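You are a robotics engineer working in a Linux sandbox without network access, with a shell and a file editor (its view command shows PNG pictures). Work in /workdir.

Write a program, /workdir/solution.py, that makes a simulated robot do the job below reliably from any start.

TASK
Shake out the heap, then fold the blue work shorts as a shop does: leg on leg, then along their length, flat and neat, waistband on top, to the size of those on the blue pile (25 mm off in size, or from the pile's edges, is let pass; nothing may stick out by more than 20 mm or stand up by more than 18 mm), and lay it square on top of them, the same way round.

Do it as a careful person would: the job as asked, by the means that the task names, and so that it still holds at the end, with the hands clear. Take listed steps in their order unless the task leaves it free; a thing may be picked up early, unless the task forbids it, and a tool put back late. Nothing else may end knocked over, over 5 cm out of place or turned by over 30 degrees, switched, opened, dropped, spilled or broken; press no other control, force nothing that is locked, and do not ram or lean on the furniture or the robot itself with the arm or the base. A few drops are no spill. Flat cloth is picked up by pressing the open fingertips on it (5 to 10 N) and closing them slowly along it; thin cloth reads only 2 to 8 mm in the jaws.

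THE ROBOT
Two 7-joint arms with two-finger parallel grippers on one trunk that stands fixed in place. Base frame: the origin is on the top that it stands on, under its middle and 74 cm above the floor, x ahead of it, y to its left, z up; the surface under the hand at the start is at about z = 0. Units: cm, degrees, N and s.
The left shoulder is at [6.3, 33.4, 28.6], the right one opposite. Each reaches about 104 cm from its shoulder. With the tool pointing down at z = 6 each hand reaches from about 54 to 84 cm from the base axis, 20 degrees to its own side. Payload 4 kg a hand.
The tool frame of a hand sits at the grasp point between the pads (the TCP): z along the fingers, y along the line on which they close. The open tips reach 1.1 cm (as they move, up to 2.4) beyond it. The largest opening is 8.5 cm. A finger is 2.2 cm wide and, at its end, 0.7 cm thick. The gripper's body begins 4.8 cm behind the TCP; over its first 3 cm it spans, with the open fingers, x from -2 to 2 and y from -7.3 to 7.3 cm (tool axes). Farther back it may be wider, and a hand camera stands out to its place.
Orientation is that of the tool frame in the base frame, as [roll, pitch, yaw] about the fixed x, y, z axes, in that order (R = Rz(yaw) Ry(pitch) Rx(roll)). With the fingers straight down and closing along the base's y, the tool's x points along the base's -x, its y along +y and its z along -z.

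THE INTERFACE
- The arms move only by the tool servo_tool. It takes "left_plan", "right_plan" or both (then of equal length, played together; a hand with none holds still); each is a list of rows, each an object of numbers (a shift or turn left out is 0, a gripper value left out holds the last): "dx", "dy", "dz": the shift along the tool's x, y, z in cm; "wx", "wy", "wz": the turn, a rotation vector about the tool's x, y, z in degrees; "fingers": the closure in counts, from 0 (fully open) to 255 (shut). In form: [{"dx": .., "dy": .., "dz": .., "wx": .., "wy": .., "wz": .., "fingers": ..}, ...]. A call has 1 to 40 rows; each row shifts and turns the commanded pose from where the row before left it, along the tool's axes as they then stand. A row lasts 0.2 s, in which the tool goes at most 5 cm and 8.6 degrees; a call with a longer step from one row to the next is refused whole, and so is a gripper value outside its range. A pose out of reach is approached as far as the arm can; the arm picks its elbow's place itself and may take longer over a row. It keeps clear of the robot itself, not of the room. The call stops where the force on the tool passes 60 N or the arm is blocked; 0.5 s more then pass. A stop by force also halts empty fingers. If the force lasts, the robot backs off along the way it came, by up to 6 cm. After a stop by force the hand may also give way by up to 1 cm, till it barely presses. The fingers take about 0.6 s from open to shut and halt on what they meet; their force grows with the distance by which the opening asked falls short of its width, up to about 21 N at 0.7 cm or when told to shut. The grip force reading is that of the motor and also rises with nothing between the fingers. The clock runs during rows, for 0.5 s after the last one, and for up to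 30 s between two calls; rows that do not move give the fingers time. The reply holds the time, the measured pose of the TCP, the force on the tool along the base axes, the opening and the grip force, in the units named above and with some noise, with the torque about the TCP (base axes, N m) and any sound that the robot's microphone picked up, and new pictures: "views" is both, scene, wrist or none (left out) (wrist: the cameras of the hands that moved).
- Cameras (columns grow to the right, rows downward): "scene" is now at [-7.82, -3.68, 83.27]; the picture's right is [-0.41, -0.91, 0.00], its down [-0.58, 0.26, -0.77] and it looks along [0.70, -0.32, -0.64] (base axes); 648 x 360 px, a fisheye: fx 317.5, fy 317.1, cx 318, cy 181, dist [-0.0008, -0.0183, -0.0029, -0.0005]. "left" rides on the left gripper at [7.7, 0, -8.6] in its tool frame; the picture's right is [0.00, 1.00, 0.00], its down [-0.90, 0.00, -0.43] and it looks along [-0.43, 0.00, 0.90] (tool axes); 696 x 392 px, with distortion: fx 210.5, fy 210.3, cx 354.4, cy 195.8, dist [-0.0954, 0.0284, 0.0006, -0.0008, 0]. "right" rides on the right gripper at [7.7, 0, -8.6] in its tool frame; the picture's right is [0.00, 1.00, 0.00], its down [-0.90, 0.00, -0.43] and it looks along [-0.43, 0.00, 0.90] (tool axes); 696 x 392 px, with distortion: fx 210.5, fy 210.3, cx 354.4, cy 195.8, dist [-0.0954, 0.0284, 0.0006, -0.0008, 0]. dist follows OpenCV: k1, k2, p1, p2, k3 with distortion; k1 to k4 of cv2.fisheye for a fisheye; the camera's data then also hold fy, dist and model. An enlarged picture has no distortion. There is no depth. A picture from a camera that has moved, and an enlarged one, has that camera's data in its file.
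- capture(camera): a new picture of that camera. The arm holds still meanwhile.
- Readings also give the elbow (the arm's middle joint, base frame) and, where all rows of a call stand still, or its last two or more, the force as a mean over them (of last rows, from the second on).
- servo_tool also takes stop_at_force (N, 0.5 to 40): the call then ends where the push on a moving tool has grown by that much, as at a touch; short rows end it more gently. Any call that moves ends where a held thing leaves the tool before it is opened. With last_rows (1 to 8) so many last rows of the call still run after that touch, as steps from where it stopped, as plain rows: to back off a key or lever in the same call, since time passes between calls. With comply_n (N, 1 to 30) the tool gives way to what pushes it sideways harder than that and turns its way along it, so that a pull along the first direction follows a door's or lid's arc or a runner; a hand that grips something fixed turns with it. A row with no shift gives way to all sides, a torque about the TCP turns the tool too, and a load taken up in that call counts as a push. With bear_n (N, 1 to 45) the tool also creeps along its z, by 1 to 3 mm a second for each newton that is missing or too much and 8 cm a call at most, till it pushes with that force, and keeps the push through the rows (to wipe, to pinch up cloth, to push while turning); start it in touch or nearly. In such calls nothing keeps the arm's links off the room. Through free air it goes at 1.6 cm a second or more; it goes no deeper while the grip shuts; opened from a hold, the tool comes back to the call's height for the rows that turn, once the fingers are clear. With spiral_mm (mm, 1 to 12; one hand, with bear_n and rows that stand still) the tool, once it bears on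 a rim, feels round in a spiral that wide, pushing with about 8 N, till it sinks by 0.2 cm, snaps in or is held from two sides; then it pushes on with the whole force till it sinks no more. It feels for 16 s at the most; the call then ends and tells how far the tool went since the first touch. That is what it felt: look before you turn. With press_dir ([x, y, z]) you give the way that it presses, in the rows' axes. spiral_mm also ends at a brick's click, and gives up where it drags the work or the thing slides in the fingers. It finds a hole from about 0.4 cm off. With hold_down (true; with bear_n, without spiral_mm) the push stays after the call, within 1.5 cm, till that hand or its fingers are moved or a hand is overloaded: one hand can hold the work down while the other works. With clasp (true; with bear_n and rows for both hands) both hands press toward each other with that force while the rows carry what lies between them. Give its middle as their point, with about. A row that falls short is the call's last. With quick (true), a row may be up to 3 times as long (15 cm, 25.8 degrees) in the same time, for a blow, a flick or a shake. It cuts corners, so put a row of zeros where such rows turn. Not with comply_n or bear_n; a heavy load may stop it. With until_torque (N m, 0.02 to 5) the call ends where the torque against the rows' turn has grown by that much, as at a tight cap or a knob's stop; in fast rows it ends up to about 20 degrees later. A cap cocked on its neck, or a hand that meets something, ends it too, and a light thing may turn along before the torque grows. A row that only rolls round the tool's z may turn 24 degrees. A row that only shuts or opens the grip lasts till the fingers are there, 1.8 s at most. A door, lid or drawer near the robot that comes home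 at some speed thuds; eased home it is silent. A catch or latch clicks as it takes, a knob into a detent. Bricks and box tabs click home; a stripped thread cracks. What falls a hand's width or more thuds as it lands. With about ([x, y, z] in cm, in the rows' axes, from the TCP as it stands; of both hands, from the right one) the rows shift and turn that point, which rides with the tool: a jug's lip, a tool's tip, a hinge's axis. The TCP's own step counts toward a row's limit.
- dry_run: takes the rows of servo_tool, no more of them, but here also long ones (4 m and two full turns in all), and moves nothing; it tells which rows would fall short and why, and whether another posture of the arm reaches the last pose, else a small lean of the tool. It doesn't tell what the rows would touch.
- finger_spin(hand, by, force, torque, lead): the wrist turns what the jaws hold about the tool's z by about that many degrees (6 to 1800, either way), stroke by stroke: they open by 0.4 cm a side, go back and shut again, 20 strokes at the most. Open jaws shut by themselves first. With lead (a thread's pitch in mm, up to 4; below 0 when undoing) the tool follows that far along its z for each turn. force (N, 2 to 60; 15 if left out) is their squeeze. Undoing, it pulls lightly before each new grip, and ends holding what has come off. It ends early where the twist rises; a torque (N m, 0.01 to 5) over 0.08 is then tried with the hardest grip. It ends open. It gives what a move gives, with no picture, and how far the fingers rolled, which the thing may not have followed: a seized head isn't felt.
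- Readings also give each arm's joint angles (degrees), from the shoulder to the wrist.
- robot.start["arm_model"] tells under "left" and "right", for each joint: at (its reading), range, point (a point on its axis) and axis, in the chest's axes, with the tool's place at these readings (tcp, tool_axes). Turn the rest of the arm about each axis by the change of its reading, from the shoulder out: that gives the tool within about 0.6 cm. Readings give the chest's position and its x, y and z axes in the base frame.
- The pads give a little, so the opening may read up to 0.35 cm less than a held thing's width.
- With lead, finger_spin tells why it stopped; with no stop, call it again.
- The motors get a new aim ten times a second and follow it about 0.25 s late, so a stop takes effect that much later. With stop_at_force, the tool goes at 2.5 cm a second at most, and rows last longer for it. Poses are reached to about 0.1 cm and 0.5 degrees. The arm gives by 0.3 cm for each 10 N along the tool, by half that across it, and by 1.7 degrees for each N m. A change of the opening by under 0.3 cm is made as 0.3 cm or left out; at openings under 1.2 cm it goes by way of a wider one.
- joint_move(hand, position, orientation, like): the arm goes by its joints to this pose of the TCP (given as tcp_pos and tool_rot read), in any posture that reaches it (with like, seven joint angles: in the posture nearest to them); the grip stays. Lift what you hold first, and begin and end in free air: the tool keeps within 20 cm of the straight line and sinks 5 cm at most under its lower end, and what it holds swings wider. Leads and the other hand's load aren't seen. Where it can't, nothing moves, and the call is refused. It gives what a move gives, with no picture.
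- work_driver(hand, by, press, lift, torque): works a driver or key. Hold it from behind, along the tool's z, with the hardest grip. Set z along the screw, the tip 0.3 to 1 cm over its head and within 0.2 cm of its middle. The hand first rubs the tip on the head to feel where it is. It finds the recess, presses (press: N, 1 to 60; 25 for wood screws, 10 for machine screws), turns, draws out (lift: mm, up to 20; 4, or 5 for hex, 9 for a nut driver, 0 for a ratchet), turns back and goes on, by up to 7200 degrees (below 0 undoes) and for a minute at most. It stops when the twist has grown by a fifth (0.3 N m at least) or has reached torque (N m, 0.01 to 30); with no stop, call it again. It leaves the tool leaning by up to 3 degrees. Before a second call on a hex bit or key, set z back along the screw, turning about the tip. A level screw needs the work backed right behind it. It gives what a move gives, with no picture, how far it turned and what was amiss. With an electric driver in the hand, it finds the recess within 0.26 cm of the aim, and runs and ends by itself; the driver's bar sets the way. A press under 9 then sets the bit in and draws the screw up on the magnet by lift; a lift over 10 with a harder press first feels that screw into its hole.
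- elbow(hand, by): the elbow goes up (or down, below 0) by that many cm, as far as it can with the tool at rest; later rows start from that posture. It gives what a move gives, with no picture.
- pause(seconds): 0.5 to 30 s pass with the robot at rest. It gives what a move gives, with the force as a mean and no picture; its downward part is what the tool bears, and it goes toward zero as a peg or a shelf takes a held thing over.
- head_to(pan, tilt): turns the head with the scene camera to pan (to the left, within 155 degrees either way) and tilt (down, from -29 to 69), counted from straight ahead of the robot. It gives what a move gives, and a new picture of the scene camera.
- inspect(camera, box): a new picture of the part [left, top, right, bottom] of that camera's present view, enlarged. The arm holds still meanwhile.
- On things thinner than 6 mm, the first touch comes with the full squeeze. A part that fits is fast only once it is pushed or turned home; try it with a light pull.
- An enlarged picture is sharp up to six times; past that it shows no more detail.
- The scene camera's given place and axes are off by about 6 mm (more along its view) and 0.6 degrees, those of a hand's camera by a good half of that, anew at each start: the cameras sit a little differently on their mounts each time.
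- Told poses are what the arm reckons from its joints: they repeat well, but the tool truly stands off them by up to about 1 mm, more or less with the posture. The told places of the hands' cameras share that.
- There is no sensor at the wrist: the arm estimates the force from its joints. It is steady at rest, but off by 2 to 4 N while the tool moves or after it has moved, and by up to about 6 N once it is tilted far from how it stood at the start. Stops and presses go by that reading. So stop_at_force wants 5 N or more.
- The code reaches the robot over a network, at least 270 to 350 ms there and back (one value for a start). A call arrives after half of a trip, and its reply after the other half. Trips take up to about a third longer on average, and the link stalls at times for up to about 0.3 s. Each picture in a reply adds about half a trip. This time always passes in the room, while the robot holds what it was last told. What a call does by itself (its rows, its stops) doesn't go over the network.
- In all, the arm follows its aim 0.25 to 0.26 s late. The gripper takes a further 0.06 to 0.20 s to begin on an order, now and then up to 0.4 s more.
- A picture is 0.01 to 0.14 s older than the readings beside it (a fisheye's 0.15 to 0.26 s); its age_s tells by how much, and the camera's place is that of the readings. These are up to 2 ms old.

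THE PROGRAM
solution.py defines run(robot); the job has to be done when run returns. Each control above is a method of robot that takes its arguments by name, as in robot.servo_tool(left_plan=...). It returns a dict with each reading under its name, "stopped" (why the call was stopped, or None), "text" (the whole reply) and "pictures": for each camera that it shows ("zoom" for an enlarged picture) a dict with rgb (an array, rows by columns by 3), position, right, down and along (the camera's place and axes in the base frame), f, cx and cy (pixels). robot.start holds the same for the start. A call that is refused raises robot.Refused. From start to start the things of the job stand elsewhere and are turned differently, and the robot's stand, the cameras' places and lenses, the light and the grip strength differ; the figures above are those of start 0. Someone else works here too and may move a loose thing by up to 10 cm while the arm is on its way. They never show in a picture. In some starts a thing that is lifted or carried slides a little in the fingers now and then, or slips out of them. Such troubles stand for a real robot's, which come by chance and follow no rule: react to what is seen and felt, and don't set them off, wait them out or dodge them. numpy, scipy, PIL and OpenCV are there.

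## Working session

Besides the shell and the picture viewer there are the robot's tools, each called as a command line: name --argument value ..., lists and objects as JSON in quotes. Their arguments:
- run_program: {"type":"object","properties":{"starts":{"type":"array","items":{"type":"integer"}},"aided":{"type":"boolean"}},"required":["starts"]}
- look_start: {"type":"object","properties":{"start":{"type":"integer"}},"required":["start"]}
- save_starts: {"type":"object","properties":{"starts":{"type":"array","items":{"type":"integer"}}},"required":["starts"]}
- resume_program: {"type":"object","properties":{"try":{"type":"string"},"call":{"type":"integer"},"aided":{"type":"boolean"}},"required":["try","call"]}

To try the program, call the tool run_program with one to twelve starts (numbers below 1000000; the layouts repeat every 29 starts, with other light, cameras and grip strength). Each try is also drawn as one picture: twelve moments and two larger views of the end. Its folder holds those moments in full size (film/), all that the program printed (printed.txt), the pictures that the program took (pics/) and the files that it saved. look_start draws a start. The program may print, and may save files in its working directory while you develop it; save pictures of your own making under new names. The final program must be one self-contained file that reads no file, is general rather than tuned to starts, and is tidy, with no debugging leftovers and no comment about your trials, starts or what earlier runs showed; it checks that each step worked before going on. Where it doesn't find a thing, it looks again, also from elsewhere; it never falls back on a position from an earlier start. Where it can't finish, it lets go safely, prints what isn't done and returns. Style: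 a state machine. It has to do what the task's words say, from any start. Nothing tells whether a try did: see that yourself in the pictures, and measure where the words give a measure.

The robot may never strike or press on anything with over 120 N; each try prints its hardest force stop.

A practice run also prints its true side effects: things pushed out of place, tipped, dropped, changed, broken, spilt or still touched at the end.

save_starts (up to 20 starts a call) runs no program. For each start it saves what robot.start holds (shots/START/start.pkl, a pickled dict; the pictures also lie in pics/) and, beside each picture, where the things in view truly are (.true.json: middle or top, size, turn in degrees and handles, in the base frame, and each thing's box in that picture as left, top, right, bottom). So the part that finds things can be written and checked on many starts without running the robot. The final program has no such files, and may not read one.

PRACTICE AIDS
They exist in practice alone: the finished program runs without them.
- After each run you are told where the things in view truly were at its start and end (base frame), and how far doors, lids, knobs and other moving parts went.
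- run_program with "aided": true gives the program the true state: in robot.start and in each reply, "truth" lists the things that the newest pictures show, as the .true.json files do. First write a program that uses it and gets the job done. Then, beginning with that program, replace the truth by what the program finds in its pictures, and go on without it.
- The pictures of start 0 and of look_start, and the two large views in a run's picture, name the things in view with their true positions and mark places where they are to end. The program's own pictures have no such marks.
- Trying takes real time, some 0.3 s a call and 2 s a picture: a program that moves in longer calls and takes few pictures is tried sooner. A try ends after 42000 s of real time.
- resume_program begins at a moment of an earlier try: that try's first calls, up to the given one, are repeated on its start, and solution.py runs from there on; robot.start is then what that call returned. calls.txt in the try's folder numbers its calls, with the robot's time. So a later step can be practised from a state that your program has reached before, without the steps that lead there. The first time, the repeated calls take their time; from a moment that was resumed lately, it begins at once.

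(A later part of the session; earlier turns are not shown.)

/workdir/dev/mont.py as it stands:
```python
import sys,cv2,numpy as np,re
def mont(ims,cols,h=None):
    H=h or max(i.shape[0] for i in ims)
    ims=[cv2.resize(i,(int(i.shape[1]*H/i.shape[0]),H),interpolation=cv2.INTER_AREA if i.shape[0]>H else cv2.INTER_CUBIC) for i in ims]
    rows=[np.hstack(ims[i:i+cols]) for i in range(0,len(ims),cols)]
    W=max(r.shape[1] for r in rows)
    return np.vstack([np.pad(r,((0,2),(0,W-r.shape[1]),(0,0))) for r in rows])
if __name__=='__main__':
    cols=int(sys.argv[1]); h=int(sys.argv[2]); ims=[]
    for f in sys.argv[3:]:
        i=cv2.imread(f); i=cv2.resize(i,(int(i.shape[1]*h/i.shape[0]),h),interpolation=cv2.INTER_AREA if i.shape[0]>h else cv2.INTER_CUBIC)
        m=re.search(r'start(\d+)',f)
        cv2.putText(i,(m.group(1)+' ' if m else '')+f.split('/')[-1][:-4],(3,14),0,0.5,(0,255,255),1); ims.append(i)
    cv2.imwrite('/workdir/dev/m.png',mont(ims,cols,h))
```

View /workdir/dev/m.png

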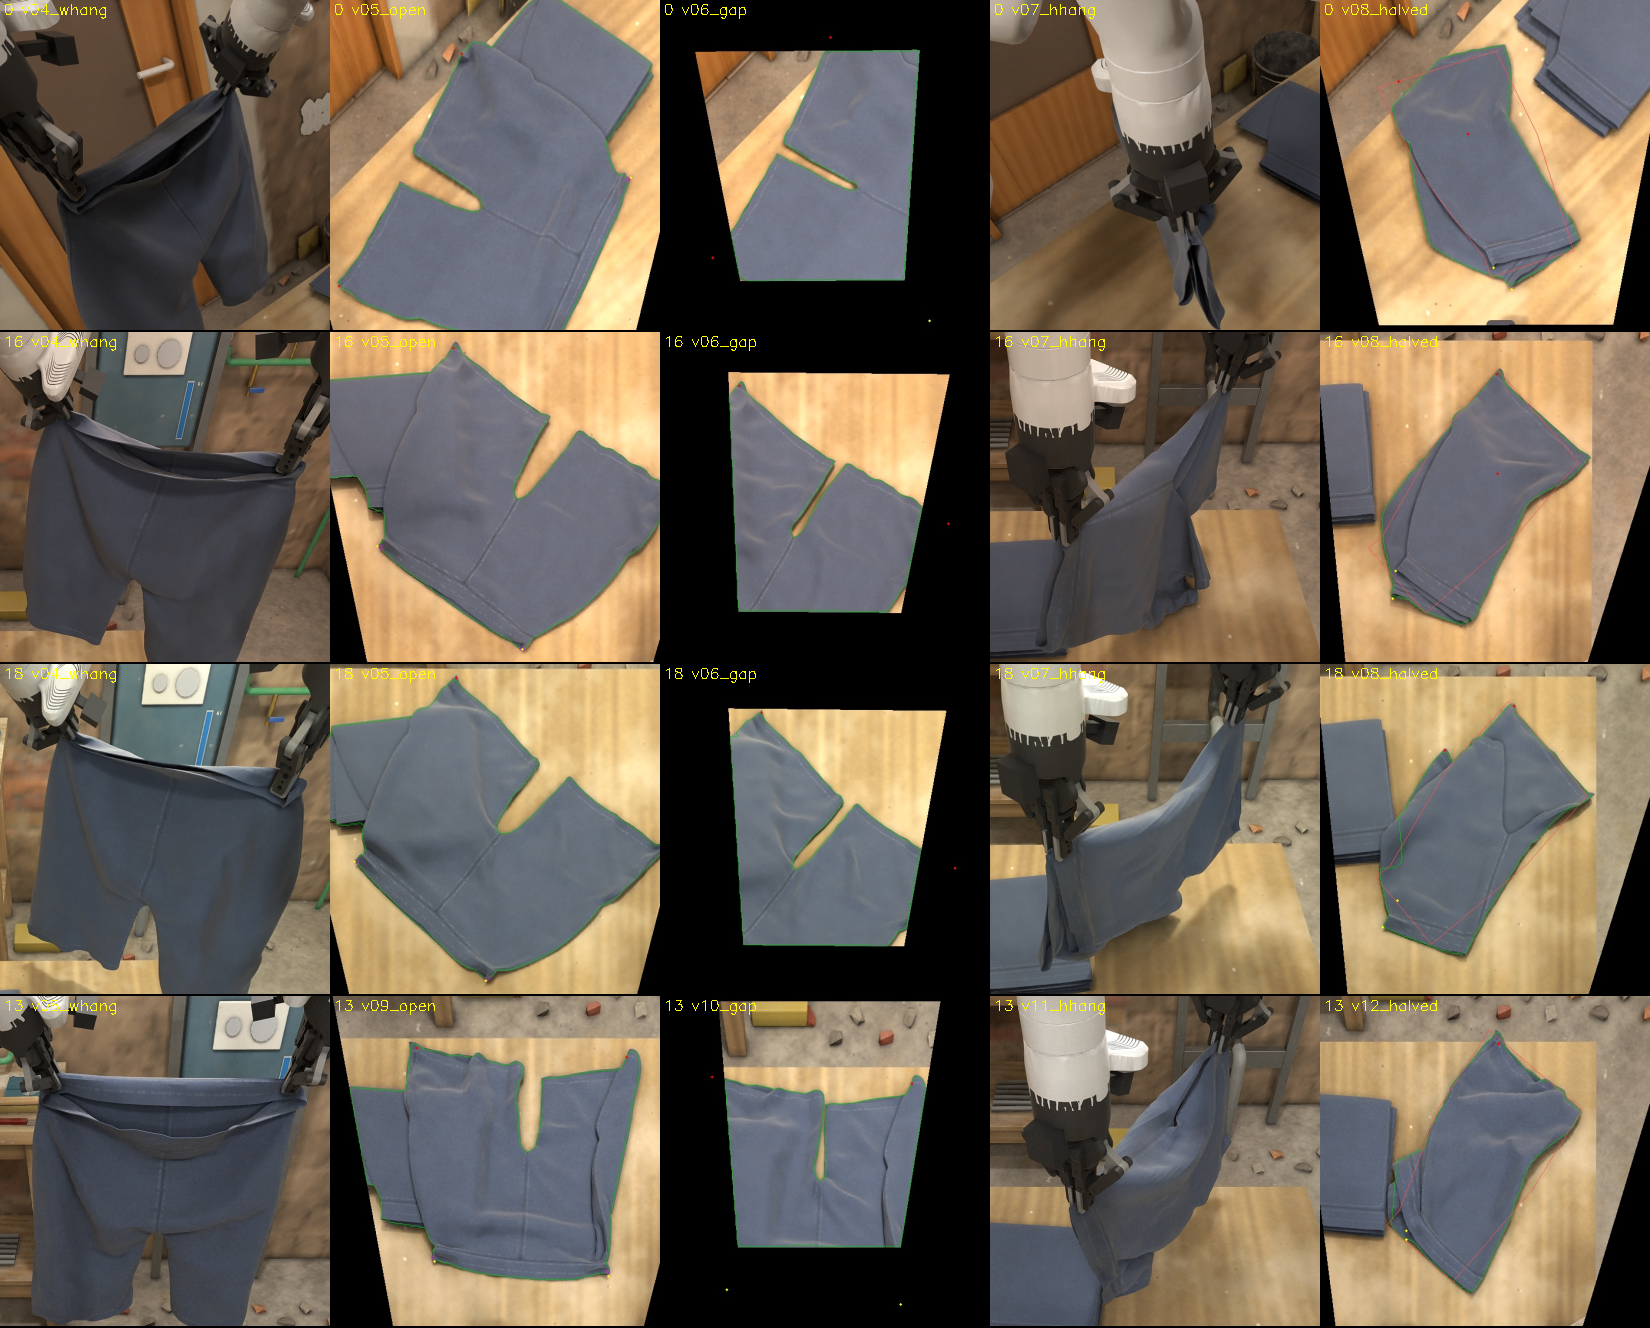

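```bash
cd /workdir && for s in 2 3 5 7 21 10 13 19 0 16 18; do echo "## $s"; awk '/== check_open/{p=1} /== check_halved/{p=0} p' runs/039_start$s/log.txt | grep -E "^(pinch|NOTE|  width|hhang)" | sed -E 's/ cpu [0-9]+//; s/ J\[[^]]*\]//g' | cut -c1-200; grep ^plan runs/039_start$s/log.txt; done
```

```text
## 2
  width 36.5 turns [71. 69.] off 1 cornered True whole True
NOTE ends 0.2 [45.0, 45.0]
NOTE gap 6.8 at 41.9 0.1
pinch t 232.6 | l [39.8,55.9,26.1,0.1,0.3,0.2] F[0,1,-1] w4.05 | r [52.3,-10.2,0.2,-34.2,0.3,0.3] F[0,0,6] w3.05
NOTE gap 2.5 at 41.9 0.6
pinch t 248.9 | l [25.4,7.8,0.3,-33.8,0.1,-0.3] F[1,-2,7] w0.76 | r [58.8,-14.0,0.2,-34.2,-0.2,0.1] F[-3,-1,6] w0.41
hhang t 254.1 | l [36.3,5.7,37.7,-35.8,-0.2,0.2] F[-1,-2,-2] w0.43 | r [69.8,-17.6,37.6,-36.1,15.5,3.5] F[-1,0,-1] w0.41
plan left ([29.0, -12.0], 80.0, 1.5) ([36.0, -2.0], -40.0, 1.7) ([71.0, -9.0], 10.0, 0.1) ([26.0, 8.0], -35.0, 2.3) ([22.0, -12.0], -35.0, 0.5)
## 3
  width 37.1 turns [68. 57.] off -0 cornered True whole True
NOTE ends 0.6 [44.5, 44.75]
NOTE gap 6.2 at 41.5 0.8
pinch t 183.5 | l [40.0,55.9,26.1,0.0,0.1,0.1] F[0,0,1] w4.03 | r [57.6,-17.0,0.1,-40.4,-0.0,0.3] F[-1,-1,6] w3.26
NOTE gap 1.8 at 41.5 0.6
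pinch t 201.0 | l [27.0,7.8,0.5,-40.3,0.1,-0.1] F[2,1,6] w0.78 | r [57.5,-17.3,0.3,-40.2,0.2,0.1] F[2,-2,6] w0.59
hhang t 206.2 | l [38.1,7.1,37.6,-40.8,-0.0,0.1] F[0,2,-2] w0.63 | r [68.7,-18.5,37.6,-40.5,13.4,3.0] F[-1,-1,-2] w0.48
plan left ([29.0, -12.0], 70.0, 1.2) ([32.0, 2.0], -50.0, 1.6) ([74.0, -12.0], 5.0, 0.0) ([28.0, 8.0], -40.0, 1.7) ([22.0, -9.0], -40.0, 0.5)
## 5
  width 36.4 turns [75. 54.] off 0 cornered True whole True
NOTE ends 0.9 [45.75, 46.25]
NOTE gap 6.2 at 42.9 1.0
pinch t 154.3 | l [39.9,56.1,25.9,-0.0,0.0,-0.1] F[0,1,2] w4.04 | r [60.3,-7.6,0.2,-24.5,0.4,0.1] F[0,1,7] w3.32
NOTE gap 1.8 at 42.9 1.4
pinch t 172.4 | l [25.4,7.7,0.3,-24.8,0.5,-0.2] F[0,1,7] w0.56 | r [63.0,-7.9,0.3,-25.0,0.4,0.2] F[0,1,7] w0.4
hhang t 177.6 | l [31.1,6.8,37.8,-27.2,-2.4,2.4] F[0,1,0] w0.36 | r [69.1,-11.0,37.3,-27.3,15.4,5.7] F[0,2,-2] w0.4
plan left ([29.0, -15.0], 80.0, 1.5) ([35.0, 0.0], -50.0, 1.6) ([76.0, -16.0], 0.0, 0.0) ([26.0, 8.0], -25.0, 2.4) ([20.0, -14.0], -25.0, 0.2)
## 7
  width 36.8 turns [52. 60.] off 1 cornered True whole True
NOTE ends 0.6 [46.75, 44.75]
NOTE gap 6.2 at 42.1 0.5
pinch t 179.9 | l [39.9,56.1,25.9,0.2,-0.1,-0.2] F[1,1,0] w4.06 | r [57.1,-11.0,0.2,-44.5,0.3,0.1] F[0,0,8] w3.31
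NOTE gap 2.0 at 42.1 0.8
pinch t 197.6 | l [28.8,16.1,0.4,-44.2,-1.6,2.0] F[-1,0,8] w0.9 | r [58.0,-11.5,0.3,-44.3,0.1,-0.2] F[1,0,8] w0.39
hhang t 202.6 | l [39.2,7.3,37.7,-46.1,-0.4,0.3] F[1,-2,-2] w0.9 | r [67.9,-21.4,37.6,-45.7,11.8,2.1] F[0,0,-1] w0.39
plan left ([29.0, -21.0], 80.0, 2.0) ([40.0, -4.0], -40.0, 1.8) ([68.0, -8.0], 15.0, 0.9) ([29.0, 15.0], -45.0, 2.8) ([22.0, -8.0], -45.0, 0.5)
## 21
  width 38.1 turns [72. 61.] off -2 cornered True whole True
NOTE ends 0.5 [45.25, 45.0]
NOTE gap 7.5 at 42.0 1.0
pinch t 203.5 | l [40.0,56.0,26.1,0.1,0.2,0.3] F[-1,-2,0] w3.97 | r [51.8,-17.2,0.2,-52.1,0.2,0.1] F[0,-2,7] w3.04
NOTE gap 2.2 at 42.0 1.1
pinch t 216.6 | l [29.0,10.9,0.5,-51.7,0.3,-0.2] F[2,-1,7] w0.59 | r [54.5,-19.8,0.3,-52.0,-0.1,0.0] F[-1,0,7] w0.37
hhang t 221.9 | l [40.4,8.9,37.7,-51.7,-0.3,-0.1] F[1,-3,-3] w0.53 | r [66.7,-22.5,37.7,-51.8,9.5,1.6] F[0,-1,0] w0.37
plan left ([29.0, -12.0], 70.0, 1.2) ([36.0, -2.0], -40.0, 1.7) ([72.0, -14.0], 5.0, 0.0) ([29.0, 10.0], -50.0, 2.1) ([22.0, -4.0], -50.0, 0.5)
## 10
  width 37.0 turns [70. 55.] off 2 cornered True whole True
NOTE ends 0.9 [45.75, 44.5]
NOTE gap 5.5 at 41.9 0.9
pinch t 166.9 | l [40.1,55.8,26.2,0.1,-0.2,0.3] F[1,-2,1] w3.99 | r [59.1,-12.6,0.1,-33.1,0.4,0.1] F[-1,1,7] w3.53
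NOTE gap 0.8 at 41.9 1.2
pinch t 179.4 | l [25.3,8.1,0.3,-33.1,0.2,-0.0] F[-1,0,7] w1.05 | r [59.5,-12.5,0.2,-33.4,0.2,0.3] F[0,-1,8] w1.01
hhang t 184.6 | l [36.2,5.8,37.7,-37.3,-0.2,0.1] F[0,0,0] w1.01 | r [69.8,-17.7,37.3,-37.1,15.3,4.0] F[-1,1,-3] w0.66
plan left ([29.0, -12.0], 80.0, 1.5) ([32.0, 2.0], -50.0, 1.6) ([71.0, -9.0], 10.0, 0.0) ([26.0, 8.0], -35.0, 2.0) ([22.0, -12.0], -35.0, 0.4)
## 13
  width 37.1 turns [57. 71.] off 0 cornered True whole True
NOTE ends 0.9 [43.5, 45.0]
NOTE gap 5.0 at 40.9 1.1
pinch t 245.8 | l [40.0,55.9,26.0,0.1,-0.3,-0.0] F[0,0,1] w4.0 | r [60.2,-6.4,0.2,-4.6,0.2,0.2] F[2,1,7] w3.48
NOTE gap 0.8 at 40.9 1.0
pinch t 264.9 | l [23.7,-4.7,0.3,-4.3,0.4,-0.0] F[1,0,7] w0.3 | r [62.4,-6.7,0.5,-4.7,0.2,0.5] F[0,4,8] w0.63
hhang t 269.9 | l [32.5,5.1,37.7,-31.6,-0.2,0.0] F[0,0,-1] w0.3 | r [66.4,-14.5,37.3,-31.5,11.4,2.9] F[0,1,-3] w0.55
plan left ([29.0, -26.0], 40.0, 2.7) ([38.0, -3.0], -50.0, 1.9) ([68.0, -8.0], 20.0, 3.2) ([24.0, -4.0], -5.0, 4.0) ([18.0, -14.0], -30.0, 0.6)
## 19
  width 36.7 turns [57. 67.] off -0 cornered True whole True
NOTE ends 0.4 [45.75, 46.5]
NOTE gap 6.5 at 43.0 0.6
pinch t 297.5 | l [53.4,32.1,0.2,49.9,-0.0,0.0] F[0,1,6] w3.19 | r [40.2,-55.9,26.0,0.2,-0.2,-0.0] F[0,-1,2] w4.03
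NOTE gap 1.8 at 43.0 0.5
pinch t 310.8 | l [54.7,33.7,0.3,49.7,0.4,0.2] F[-1,0,6] w0.4 | r [28.5,2.1,0.4,49.7,0.3,0.4] F[0,1,8] w0.87
hhang t 315.7 | l [59.5,36.5,37.5,39.2,-0.3,0.2] F[-1,0,0] w0.37 | r [27.1,9.5,37.7,39.3,-0.0,-0.4] F[2,0,-1] w0.84
plan right ([29.0, -8.0], 70.0, 1.0) ([29.0, 26.0], -80.0, 2.9) ([76.0, 26.0], 5.0, 5.0) ([29.0, 3.0], 50.0, 7.3) ([41.0, -9.0], 40.0, 2.4)
plan right ([29.0, -8.0], 70.0, 1.0) ([29.0, 26.0], -80.0, 2.9) ([76.0, 26.0], 5.0, 5.1) ([29.0, 3.0], 50.0, 7.3) ([42.0, -10.0], 45.0, 0.1)
plan right ([29.0, -8.0], 70.0, 1.0) ([29.0, 26.0], -80.0, 2.9) ([76.0, 26.0], 5.0, 5.0) ([29.0, 3.0], 50.0, 7.3) ([41.0, -9.0], 40.0, 2.4)
## 0
  width 37.0 turns [69. 62.] off 1 cornered True whole True
NOTE ends -0.8 [45.0, 45.25]
NOTE gap 6.8 at 42.0 -1.1
pinch t 164.7 | l [48.0,11.1,0.2,-114.5,0.0,-0.1] F[1,0,8] w3.28 | r [40.1,-56.1,26.0,0.0,0.1,-0.0] F[0,1,2] w4.0
NOTE gap 2.8 at 42.0 -1.2
pinch t 182.9 | l [49.3,14.4,0.3,65.4,-0.1,-0.3] F[1,-2,7] w0.59 | r [31.6,-21.4,0.4,66.0,-1.4,-2.9] F[-2,0,7] w0.41
hhang t 189.0 | l [57.9,19.7,37.7,21.9,-0.0,0.3] F[0,-1,-2] w0.24 | r [20.2,5.7,37.8,22.0,0.3,0.1] F[2,-1,-1] w0.36
plan right ([29.0, -21.0], 70.0, 1.7) ([29.0, 6.0], -70.0, 1.0) ([71.0, -21.0], 15.0, 0.1) ([32.0, -21.0], 65.0, 1.9) ([26.0, -16.0], 20.0, 5.3)
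## 16
  width 36.9 turns [54. 67.] off -1 cornered True whole True
NOTE ends 1.9 [46.0, 44.0]
NOTE gap 6.8 at 41.4 2.0
pinch t 157.7 | l [39.9,55.9,26.0,-0.2,0.1,-0.1] F[0,-2,0] w3.99 | r [56.6,-11.5,0.2,-35.9,0.2,0.1] F[-1,-1,9] w2.84
NOTE gap 2.2 at 41.4 2.4
pinch t 175.2 | l [26.4,7.6,0.4,-35.6,0.4,-0.1] F[1,0,7] w0.79 | r [59.6,-13.1,0.8,-35.4,0.3,0.2] F[0,-1,6] w0.23
hhang t 180.3 | l [36.5,4.1,37.7,-38.6,-0.1,-0.0] F[2,0,-1] w0.73 | r [69.4,-19.2,37.5,-38.8,14.6,3.2] F[-2,0,-1] w0.23
plan left ([29.0, -15.0], 80.0, 1.5) ([35.0, 0.0], -50.0, 1.6) ([70.0, -10.0], 10.0, 0.1) ([26.0, 8.0], -35.0, 2.4) ([22.0, -14.0], -35.0, 0.4)
## 18
  width 37.2 turns [59. 50.] off -2 cornered True whole True
NOTE ends 0.1 [44.75, 43.0]
NOTE gap 6.2 at 40.4 0.2
pinch t 165.4 | l [40.1,56.0,26.0,-0.4,0.3,-0.0] F[1,0,0] w4.04 | r [56.5,-10.1,0.2,-41.7,0.1,0.0] F[0,0,7] w3.16
NOTE gap 2.2 at 40.4 0.6
pinch t 182.5 | l [29.1,14.0,0.4,-41.6,0.1,0.0] F[2,1,7] w1.04 | r [58.1,-11.0,0.2,-41.6,-0.1,-0.1] F[0,0,7] w0.24
hhang t 189.3 | l [38.7,5.3,37.7,-40.7,-0.3,0.3] F[1,-1,-2] w0.84 | r [68.3,-19.8,37.6,-40.8,12.8,2.8] F[-1,0,1] w0.24
  width 36.5 turns [52. 60.] off -2 cornered True whole True
NOTE ends 1.9 [45.0, 42.75]
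NOTE gap 5.8 at 40.1 2.0
pinch t 309.9 | l [40.0,56.1,25.9,0.1,-0.2,-0.1] F[1,-1,0] w4.04 | r [59.6,-10.6,0.1,-41.7,-0.1,0.1] F[0,0,7] w3.2
NOTE gap 1.8 at 40.1 2.4
pinch t 328.2 | l [29.8,13.3,0.4,-41.5,0.4,-0.4] F[2,-2,7] w0.76 | r [59.6,-10.2,0.2,-41.8,-0.1,-0.1] F[-1,-1,7] w0.28
hhang t 334.9 | l [38.7,5.0,37.6,-43.2,-0.2,0.3] F[1,-2,-3] w0.72 | r [68.2,-19.7,37.5,-43.3,12.4,2.9] F[0,2,1] w0.28
plan left ([29.0, -18.0], 80.0, 1.9) ([40.0, -4.0], -40.0, 1.8) ([70.0, -8.0], 15.0, 0.9) ([29.0, 14.0], -40.0, 2.6) ([22.0, -10.0], -40.0, 0.5)
```

```bash
cd /workdir && python3 dev/mont.py 5 330 $(for s in 2 3 5 10; do ls runs/039_start$s/v*_{open,gap,hhang,halved,fhang}.jpg | head -5; done)
```

```text
(no output)
```

View /workdir/dev/m.png

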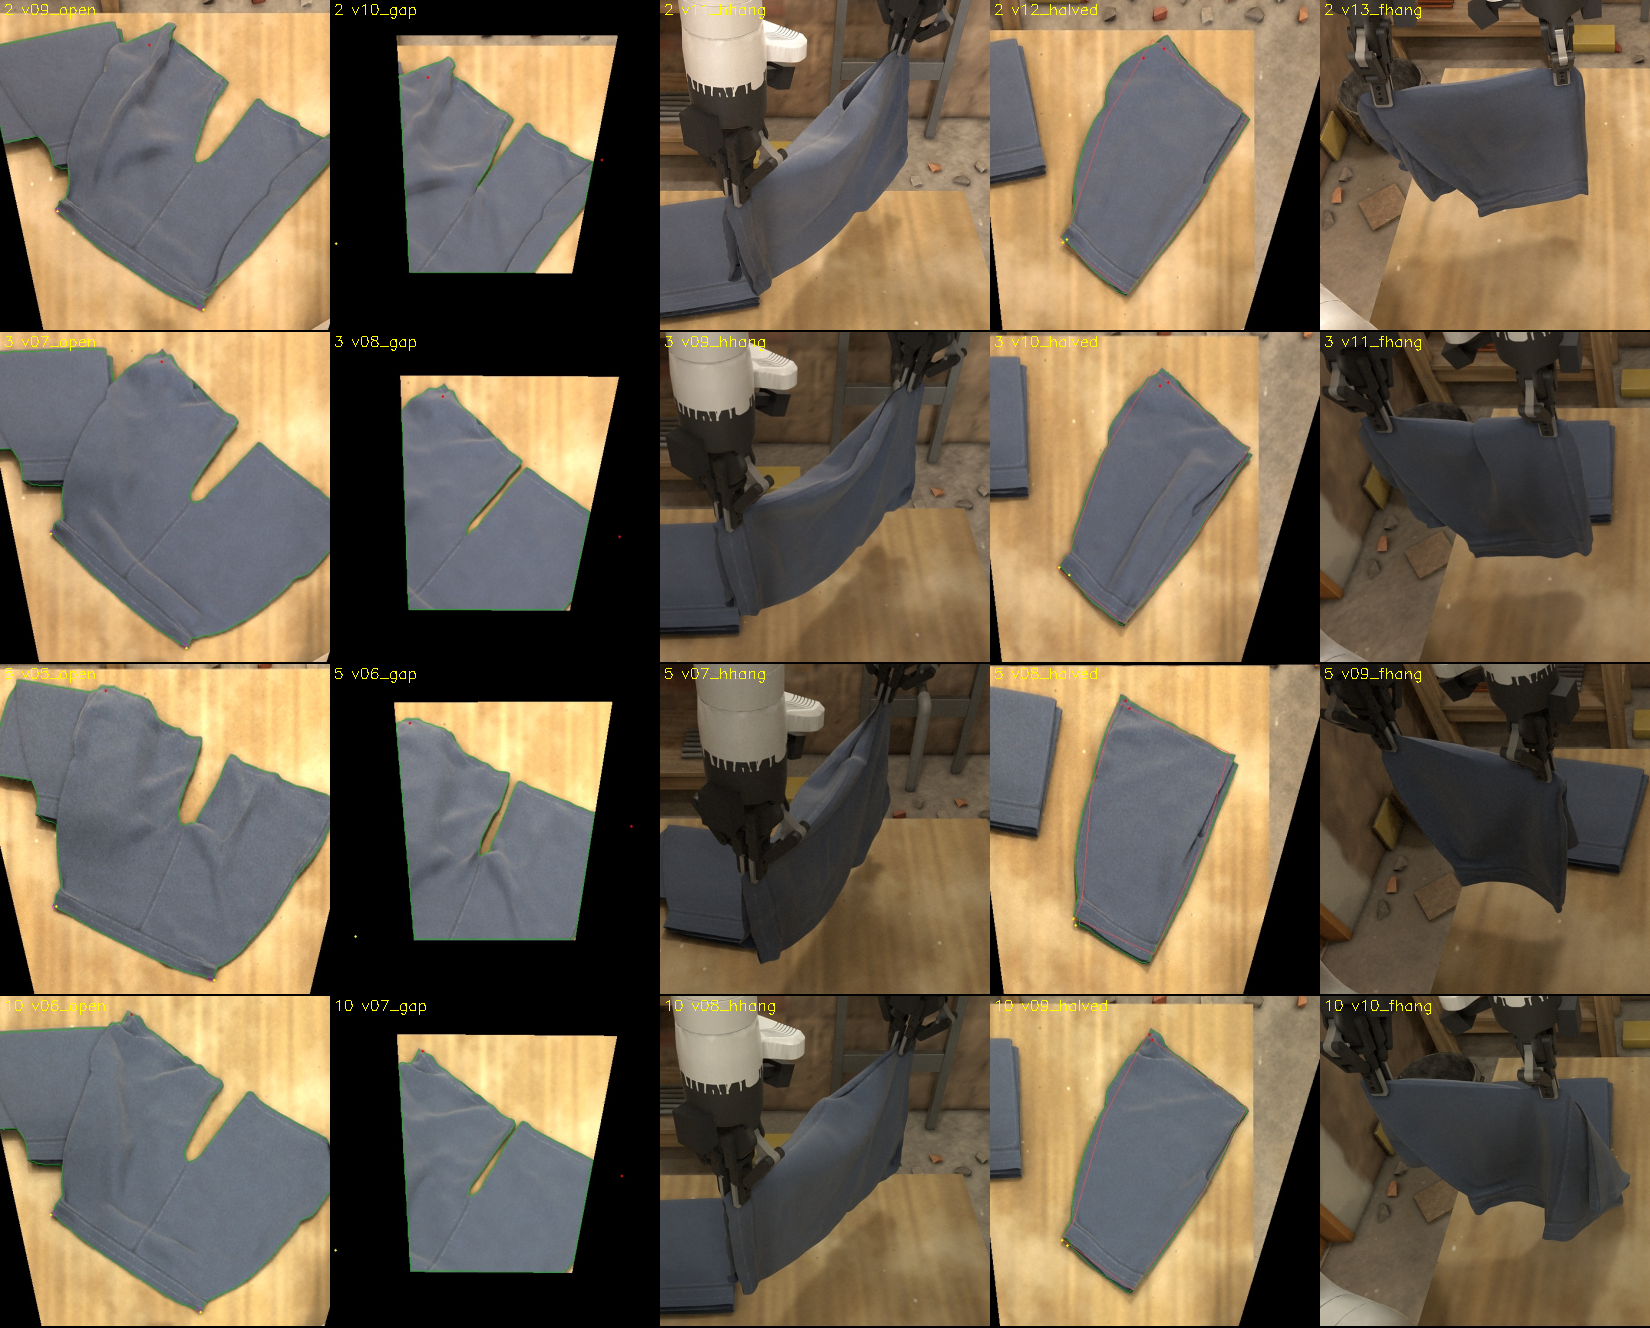

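```bash
cd /workdir && python3 dev/mont.py 6 280 runs/039_start1/v*_pair.jpg $(ls runs/039_start0/v*_pair.jpg | tail -6) $(ls runs/039_start13/v*_pair.jpg) ; for s in 1 0 13; do echo "## $s"; grep -E "^(band|  width|apex|span|pair )" runs/039_start$s/log.txt | tr '\n' ';'; echo; done
```

```text
## 1
span 53.9;band 24.0;  width 22.5 turns [16. 72.] off -19 cornered False whole False;pair [-33.   0.] [68. -6.] 20.0 1.1;span 46.0;band 24.4;  width 24.6 turns [24. 72.] off -24 cornered False whole False;pair [-33.   0.] [68. -6.] 20.0 1.1;span 38.0;band 23.1;  width 24.6 turns [43. 76.] off -30 cornered False whole False;apex ['right', 'left'] ['right'];span 52.8;band 0.0;apex ['left', 'right'] ['right'];span 54.0;band 5.4;apex ['left', 'right'] ['left', 'right'];span 38.8;band 1.7;apex ['right', 'left'] ['right'];span 53.8;band 1.3;apex ['left', 'right'] ['left', 'right'];span 54.2;band 2.9;pair [-22.  13.] [ 68. -18.] 10.0 0.4;span 54.1;band 0.2;apex ['left', 'right'] ['left', 'right'];span 54.0;band 15.6;  width 16.4 turns [51. 10.] off 41 cornered False whole False;pair [-23.  13.] [ 68. -18.] 10.0 0.4;span 54.1;band 5.4;apex ['left', 'right'] ['left', 'right'];
## 0
span 51.0;band 0.0;apex ['right', 'left'] ['right'];span 53.9;band 34.8;  width 36.8 turns [59. 71.] off -18 cornered True whole True;band 28.3;  width 37.0 turns [69. 62.] off 1 cornered True whole True;span 53.4;band 12.4;  width 21.1 turns [77. 46.] off 19 cornered False whole False;apex ['left', 'right'] ['left', 'right'];span 46.6;band 0.0;apex ['right', 'left'] ['right', 'left'];span 41.3;band 10.5;  width 18.2 turns [27. 79.] off -38 cornered False whole False;apex ['left', 'right'] ['right'];span 53.9;band 5.1;apex ['left', 'right'] ['left', 'right'];span 54.0;band 30.8;  width 33.2 turns [77. 53.]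 off 25 cornered True whole False;pair [-30.   0.] [ 71.  -25.5] 10.0 0.0;span 45.9;band 34.6;  width 36.4 turns [66. 62.] off 11 cornered True whole True;
## 13
span 53.9;band 14.2;  width 23.3 turns [22. 50.] off -24 cornered False whole False;apex ['right', 'left'] ['right'];span 53.8;band 20.2;  width 24.9 turns [52. 74.] off -5 cornered False whole False;pair [-30.   0.] [68.  -7.5] 20.0 2.0;span 46.1;band 27.1;  width 29.1 turns [61. 82.] off -4 cornered False whole False;pair [-40.   0.] [68. -3.] 20.0 1.2;span 38.0;band 28.4;  width 30.1 turns [59. 66.] off -3 cornered False whole False;apex ['right', 'left'] ['right'];span 53.9;band 8.5;  width 14.7 turns [11. 15.] off -43 cornered False whole False;apex ['left', 'right'] ['right'];span 53.9;band 33.7;  width 35.5 turns [57. 62.] off 1 cornered True whole True;band 32.1;  width 37.1 turns [57. 71.] off 0 cornered True whole True;
```

View /workdir/dev/m.png

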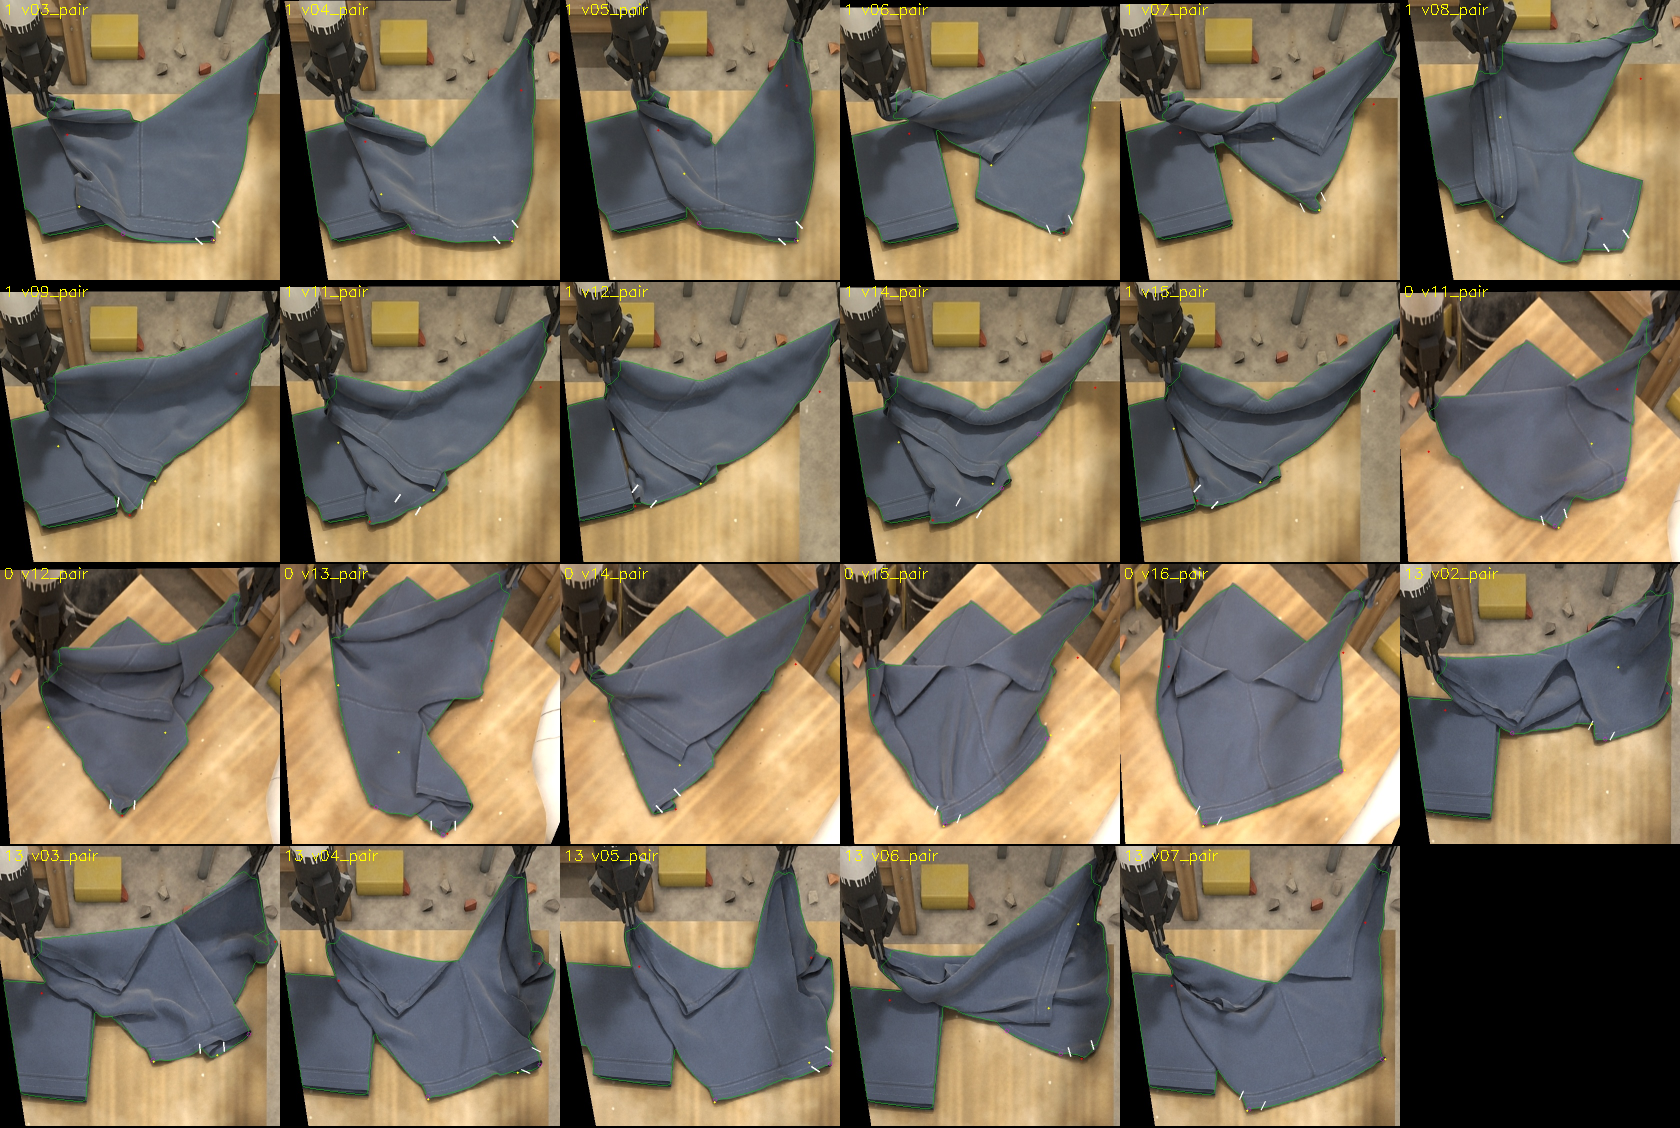

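```bash
cd /workdir && echo '#0'; tail -22 runs/039_start0/log.txt | cut -c1-900 | sed -E 's/ cpu [0-9]+//' | head -14; echo '#16'; grep -n -B8 -A3 "SETBACK a move" runs/039_start16/log.txt | cut -c1-300; echo '#19'; grep -n -A12 "== lay_on_pile" runs/039_start19/log.txt | cut -c1-1000
```

```text
#0
== check_pair
band 30.8
  width 33.2 turns [77. 53.] off 25 cornered True whole False
show pair t 406.3 | l [64.3,4.1,11.1,15.2,-0.2,-0.1] F[1,-1,0] w0.77 J[32,56,14,49,-12,76,-35] | r [77.9,-46.0,11.1,15.1,7.8,-1.3] F[-1,1,0] w0.41 J[154,-70,120,36,57,82,10]
   T [[66.4, 4.1, 11.4], [75.7, -46.9, 11.9], [56.4, -40.1, 0.1], [33.6, -13.4, 0.5]] neck [42.2, -28.1, 0.8] top 13.8 open 0.49 box [[80.1, -45.8], [65.7, 4.9], [33.6, -13.1], [56.4, -40.1]]
pair [-30.   0.] [ 71.  -25.5] 10.0 0.0
== lay_pair
span 45.9
== check_pair
band 34.6
  width 36.4 turns [66. 62.] off 11 cornered True whole True
show pair t 420.7 | l [67.1,-3.9,11.0,9.8,3.8,-2.7] F[0,-1,0] w0.77 J[34,63,10,34,-10,79,-37] | r [74.8,-47.1,11.0,10.1,2.9,-0.7] F[-1,0,0] w0.41 J[154,-69,122,36,53,87,7]
   T [[69.1, -4.1, 11.3], [72.6, -47.7, 11.9], [43.3, -48.1, 0.2], [29.2, -12.7, 0.7]] neck [34.6, -30.7, 0.5] top 13.5 open 0.59 box [[77.0, -47.2], [68.5, -3.2], [29.2, -12.7], [43.3, -48.1]]
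== lay_open
#16
119-== check_pair
120-band 0.0
121-show pair t 381.6 cpu 7850 | l [65.4,12.4,11.0,10.0,-0.1,-0.0] F[0,-2,0] w0.36 J[31,54,29,58,-24,74,-16] | r [73.4,-33.3,11.0,9.8,-0.4,-0.2] F[-1,2,-1] w0.63 J[0,60,0,38,0,81,10]
122-   T [[65.5, -8.3, 0.3], [63.5, 11.6, 10.7], [66.8, -21.9, 6.8], [68.1, -25.4, 3.5]] neck [72.6, -33.9, 15.9] top 15.9 open 0.2 box [[76.9, -32.6], [67.4, 12.6], [56.4, -1.4], [70.5, -34.2]]
123-== take_apex
124-apex ['right', 'left'] ['right', 'left']
125-pinch t 392.7 cpu 8035 | l [65.4,12.5,10.9,10.1,-0.2,0.2] F[-1,-3,-2] w0.36 J[32,54,31,58,-25,74,-15] | r [59.4,-0.7,0.2,4.8,0.3,0.6] F[0,1,7] w0.36 J[31,58,1,65,-2,56,-25]
126-== lay_pair
127:SETBACK a move was stopped: stopped in row 14 (right hand): the arm was blocked; the commanded pose is now the measured one
128-setback t 396.4 cpu 8099 | l [35.0,0.2,54.2,-1.9,10.0,-14.4] F[-1,-10,0] w0.36 J[62,9,22,51,-8,103,-42] | r [34.2,-19.2,53.9,6.2,11.3,11.8] F[0,11,2] w0.36 J[26,-6,6,67,-7,105,-16]
129-== recover
130-== shake_out
#19
106:== lay_on_pile
107-fold [26.1  2.6] [44.7 27.9] 0.069
108-pinch t 344.9 cpu 7172 | l [50.6,28.2,0.4,-61.2,0.5,0.3] F[1,2,9] w0.96 J[-9,44,-23,106,28,36,30] | r [59.2,11.6,0.5,-61.5,0.2,0.3] F[0,0,10] w0.81 J[43,69,12,39,-12,72,-97]
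109-fhang t 352.3 cpu 7274 | l [5.1,53.0,36.8,-48.7,0.7,-20.0] F[-1,0,0] w0.93 J[-77,0,15,95,0,105,141] | r [17.2,38.6,36.1,-49.5,3.9,24.2] F[0,0,-1] w0.65 J[84,41,10,37,-8,77,-128]
110-   T [[9.2, 57.2, 21.3], [17.2, 43.8, 4.6], [16.4, 33.2, 7.1], [5.0, 41.0, 11.7]] neck [16.4, 28.5, 12.6] top 38.4 open 0.15 box [[7.7, 58.7], [2.4, 52.4], [18.5, 27.3], [26.7, 36.5]]
111-SHORT 1.3 time: 356.6 | left_tcp_pos: [32.16, 75.43, 7.38] | left_tool_rot: [179.8, -0.1, -49.1] | left_ft_force: [-1.2, -0.6, 2.8] | left_wrist_torque: [0.02, -0.24, 0.14] | left_width: 0.93 | left_grip_force: 19.7 | left_joint angles: [-58.2, 40.9, 0.5, 93.6, -0.5, 45.7, 108.1] | left_elbow: [20.08, 56.69, 60.39] | right_tcp_pos: [43.15, 59.15, 7.89] | right_tool_rot: [-106.0, 26.2, -29.1] | right_ft_force: [-3.3, -2.8, 5.9] | right_wrist_torque: [-0.83, 0.47, -0.2] | right_width: 0.68 | right_grip_force: 12.9 | right_joint angles: [63.9, 87.7, -16.8, 32.4, -2.9, -15.3, -97.2] | right_elbow: [25.0, 4.51, 30.41] | left joints allow a turn about the tool's z of: [120.0, -330.0] | right joints allow a turn about the tool's z of: [230.0, -360.0] | chest position: [0.01, 0.0, 28.58] | chest axes: [[1.0, -0.0001, 0.0001], [0.0001, 1.0, 0.0001], [-0.0001, -0.0001, 1.0]] | head pan, tilt: [0.1, 52.0]
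112-SHORT 1.2 time: 357.8 | left_tcp_pos: [32.06, 75.38, 7.43] | left_tool_rot: [179.9, -0.1, -48.6] | left_ft_force: [-1.4, -0.7, 2.4] | left_wrist_torque: [0.14, -0.25, 0.07] | left_width: 0.93 | left_grip_force: 19.4 | left_joint angles: [-58.3, 40.8, 0.6, 93.9, -0.6, 45.5, 107.7] | left_elbow: [20.01, 56.69, 60.51] | right_tcp_pos: [43.29, 59.05, 7.85] | right_tool_rot: [-105.9, 26.9, -29.2] | right_ft_force: [-5.6, -0.3, 15.0] | right_wrist_torque: [-1.28, 1.13, -0.32] | right_width: 0.65 | right_grip_force: 13.3 | right_joint angles: [63.5, 87.9, -17.7, 32.6, -2.4, -15.6, -97.4] | right_elbow: [25.2, 4.4, 30.31] | left joints allow a turn about the tool's z of: [120.0, -330.0] | right joints allow a turn about the tool's z of: [230.0, -360.0] | chest position: [-0.0, -0.01, 28.58] | chest axes: [[1.0, 0.0, 0.0002], [0.0, 1.0, 0.0003], [-0.0002, -0.0003, 1.0]] | head pan, tilt: [0.1, 52.0]
113-SETBACK a move was stopped: stopped in row 1 (right hand): the arm was blocked; the commanded pose is now the measured one
114-setback t 359.4 cpu 7413 | l [32.1,75.5,5.0,-48.9,0.0,0.1] F[-1,-1,3] w0.93 J[-58,41,1,94,0,45,108] | r [44.2,61.1,7.5,-50.1,28.6,69.6] F[0,0,1] w0.65 J[64,87,-17,33,-6,-15,-95]
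115-== recover
116-== shake_out
117-SETBACK a move was stopped: stopped in row 7 (right hand): the arm was blocked (hand on the other arm); the commanded pose is now the measured one
118-setback t 369.6 cpu 7680 | l [40.0,56.1,26.4,0.2,-0.1,-0.0] F[0,2,1] w4.99 J[-35,15,-1,92,0,73,34] | r [44.2,61.2,21.0,-49.6,26.9,65.9] F[0,-1,-2] w0.65 J[68,72,2,35,-30,1,-89]
```

```bash
cd /workdir && grep -n "" runs/039_start0/calls.txt | sed -n 48,66p | cut -c1-260; ls runs/039_start19 runs/039_start19/film; tail -32 runs/039_start19/calls.txt | head -20 | cut -c1-300
```

```text
48:48 164.7 s servo_tool
49:49 168.5 s servo_tool
50:50 168.9 s inspect
51:51 174.1 s servo_tool
52:52 182.9 s servo_tool
53:53 186.6 s servo_tool
54:54 189.0 s servo_tool
55:55 189.3 s inspect
56:56 193.0 s servo_tool
57:57 195.2 s servo_tool
58:58 199.4 s servo_tool
59:59 199.7 s inspect
60:60 202.4 s servo_tool
61:61 203.9 s servo_tool
62:62 206.5 s joint_move
63:63 208.6 s joint_move
64:64 209.0 s capture
65:65 213.2 s servo_tool
66:66 219.0 s servo_tool
runs/039_start19:
calls.txt
film
film.png
log.txt
pics
printed.txt
solution.py
v01_tail.jpg
v02_tail.jpg
v03_pair.jpg
v04_pair.jpg
v05_pair.jpg
v06_pair.jpg
v07_pair.jpg
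v08_whang.jpg
v09_open.jpg
v10_gap.jpg
v11_hhang.jpg
v12_halved.jpg
v13_pile.jpg
v14_fhang.jpg

runs/039_start19/film:
00_0s.png
01_24s.png
02_52s.png
03_64s.png
04_82s.png
05_105s.png
06_131s.png
07_168s.png
08_216s.png
09_256s.png
10_327s.png
11_400s.png
109 339.9 s servo_tool
110 344.9 s servo_tool
111 349.3 s servo_tool
112 352.3 s servo_tool
113 352.7 s inspect
114 356.6 s servo_tool
115 357.8 s servo_tool
116 359.4 s servo_tool
117 361.1 s servo_tool
118 362.6 s servo_tool
119 367.5 s joint_move
120 369.6 s servo_tool
121 370.9 s servo_tool
122 372.4 s servo_tool
123 374.3 s servo_tool
124 375.8 s servo_tool
125 377.5 s servo_tool
126 378.6 s servo_tool
127 380.3 s servo_tool
128 382.2 s servo_tool
```

```bash
cd /workdir && for s in 2 3 5 7 21 10 13 19 18; do echo -n "## $s "; awk '/== lay_on_pile/{p=1} /== pat_flat/{p=0} p' runs/039_start$s/log.txt | grep -E "^(pinch|fhang|fold)" | sed -E 's/ cpu [0-9]+//; s/ J\[[^]]*\]//g' | cut -c1-200; done; grep -l "fhang" runs/03[0-7]*/log.txt | wc -l;  grep -n "opening\|force=" src_037/d_job.py | head -30
```

```text
## 2 fold [28.3  0.5] [40.8 30.3] 0.003
pinch t 274.9 | l [57.8,-8.6,0.4,51.9,0.3,-0.7] F[-1,1,10] w0.51 | r [43.7,-26.4,0.4,51.9,0.4,0.1] F[1,0,8] w0.59
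fhang t 281.7 | l [32.3,28.6,36.7,101.2,-19.2,3.8] F[0,-2,0] w0.49 | r [36.8,6.1,36.6,101.1,-0.4,-0.1] F[0,1,-1] w0.59
## 3 fold [26.8  0.7] [44.8 28.8] 0.045
pinch t 226.0 | l [57.4,-9.5,0.6,48.2,-0.1,0.3] F[-1,1,9] w0.78 | r [42.8,-25.0,0.4,47.9,-0.1,0.1] F[-4,0,8] w0.7
fhang t 233.1 | l [38.5,35.4,36.5,89.7,-9.0,-0.4] F[0,0,-2] w0.63 | r [37.9,14.0,36.3,89.8,0.4,0.5] F[0,-2,-2] w0.67
## 5 fold [27.1  0.2] [47.8 28.9] 0.035
pinch t 199.9 | l [54.2,-3.8,0.5,64.2,0.3,-0.4] F[-1,-2,8] w0.56 | r [44.5,-23.3,0.6,64.2,0.6,0.3] F[2,2,10] w0.84
fhang t 206.6 | l [42.2,36.7,36.9,77.4,-3.3,-0.2] F[0,0,0] w0.52 | r [37.2,15.6,36.4,77.1,0.5,1.5] F[1,0,0] w0.68
## 7 fold [27.1  0.7] [46.2 28.6] 0.047
pinch t 223.9 | l [57.5,-10.5,0.5,43.0,0.0,-0.0] F[1,-3,8] w0.86 | r [41.9,-24.7,0.5,43.2,0.0,0.1] F[2,0,9] w0.66
fhang t 229.1 | l [33.0,28.5,36.6,90.8,-17.8,3.3] F[-1,-1,-2] w0.66 | r [32.8,7.4,36.6,91.2,-0.3,-0.1] F[2,0,0] w0.47
## 21 fold [28.6  0.7] [44.6 30.3] 0.003
pinch t 245.4 | l [56.8,-10.9,0.5,36.9,0.4,-0.6] F[0,-2,9] w0.93 | r [38.4,-24.3,0.5,36.9,0.2,-0.1] F[0,1,8] w0.59
fhang t 252.6 | l [40.5,34.0,36.6,86.0,-6.1,0.2] F[1,-5,-2] w0.56 | r [38.5,10.9,36.6,85.8,0.0,0.1] F[2,5,-1] w0.53
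## 10 fold [27.5  0.5] [46.8 29. ] 0.035
pinch t 205.6 | l [57.0,-9.4,0.4,52.6,0.6,-0.3] F[2,-2,10] w1.19 | r [43.4,-26.4,0.5,52.4,0.2,0.3] F[0,1,9] w1.08
fhang t 212.8 | l [35.2,35.7,36.7,90.5,-15.0,-0.9] F[1,-2,-1] w1.05 | r [34.9,13.7,36.4,90.3,0.1,-0.1] F[1,1,-3] w0.35
## 13 fold [27.5  4.5] [44.7 28.8] 0.044
pinch t 302.0 | l [57.9,-9.8,0.6,46.7,0.7,-0.3] F[1,-2,8] w0.89 | r [45.6,-22.5,0.6,46.5,0.4,-0.1] F[2,2,8] w0.85
fhang t 309.1 | l [24.5,32.8,36.8,84.1,-20.6,0.7] F[-2,0,-2] w0.33 | r [21.9,14.7,36.5,83.8,-0.4,-0.1] F[2,2,-3] w0.44
## 19 fold [26.1  2.6] [44.7 27.9] 0.069
pinch t 344.9 | l [50.6,28.2,0.4,-61.2,0.5,0.3] F[1,2,9] w0.96 | r [59.2,11.6,0.5,-61.5,0.2,0.3] F[0,0,10] w0.81
fhang t 352.3 | l [5.1,53.0,36.8,-48.7,0.7,-20.0] F[-1,0,0] w0.93 | r [17.2,38.6,36.1,-49.5,3.9,24.2] F[0,0,-1] w0.65
## 18 fold [29.4  2.3] [48.1 28.5] 0.045
pinch t 363.8 | l [59.7,-6.9,0.8,39.9,0.4,-0.5] F[2,0,8] w0.72 | r [42.3,-20.5,0.5,40.0,0.3,0.5] F[1,1,9] w0.72
fhang t 370.4 | l [30.9,30.9,36.8,95.5,-19.4,2.1] F[1,0,-3] w0.4 | r [32.4,8.7,36.6,95.5,-0.3,-0.4] F[0,0,0] w0.52
6
194:            arms.pinch({hem_hand: stroke}, force=6)
197:            grips[hem_hand].opening = 6.0
243:        arms.pinch(choose_yaws(grips, places), over=0.4, force=9)
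```

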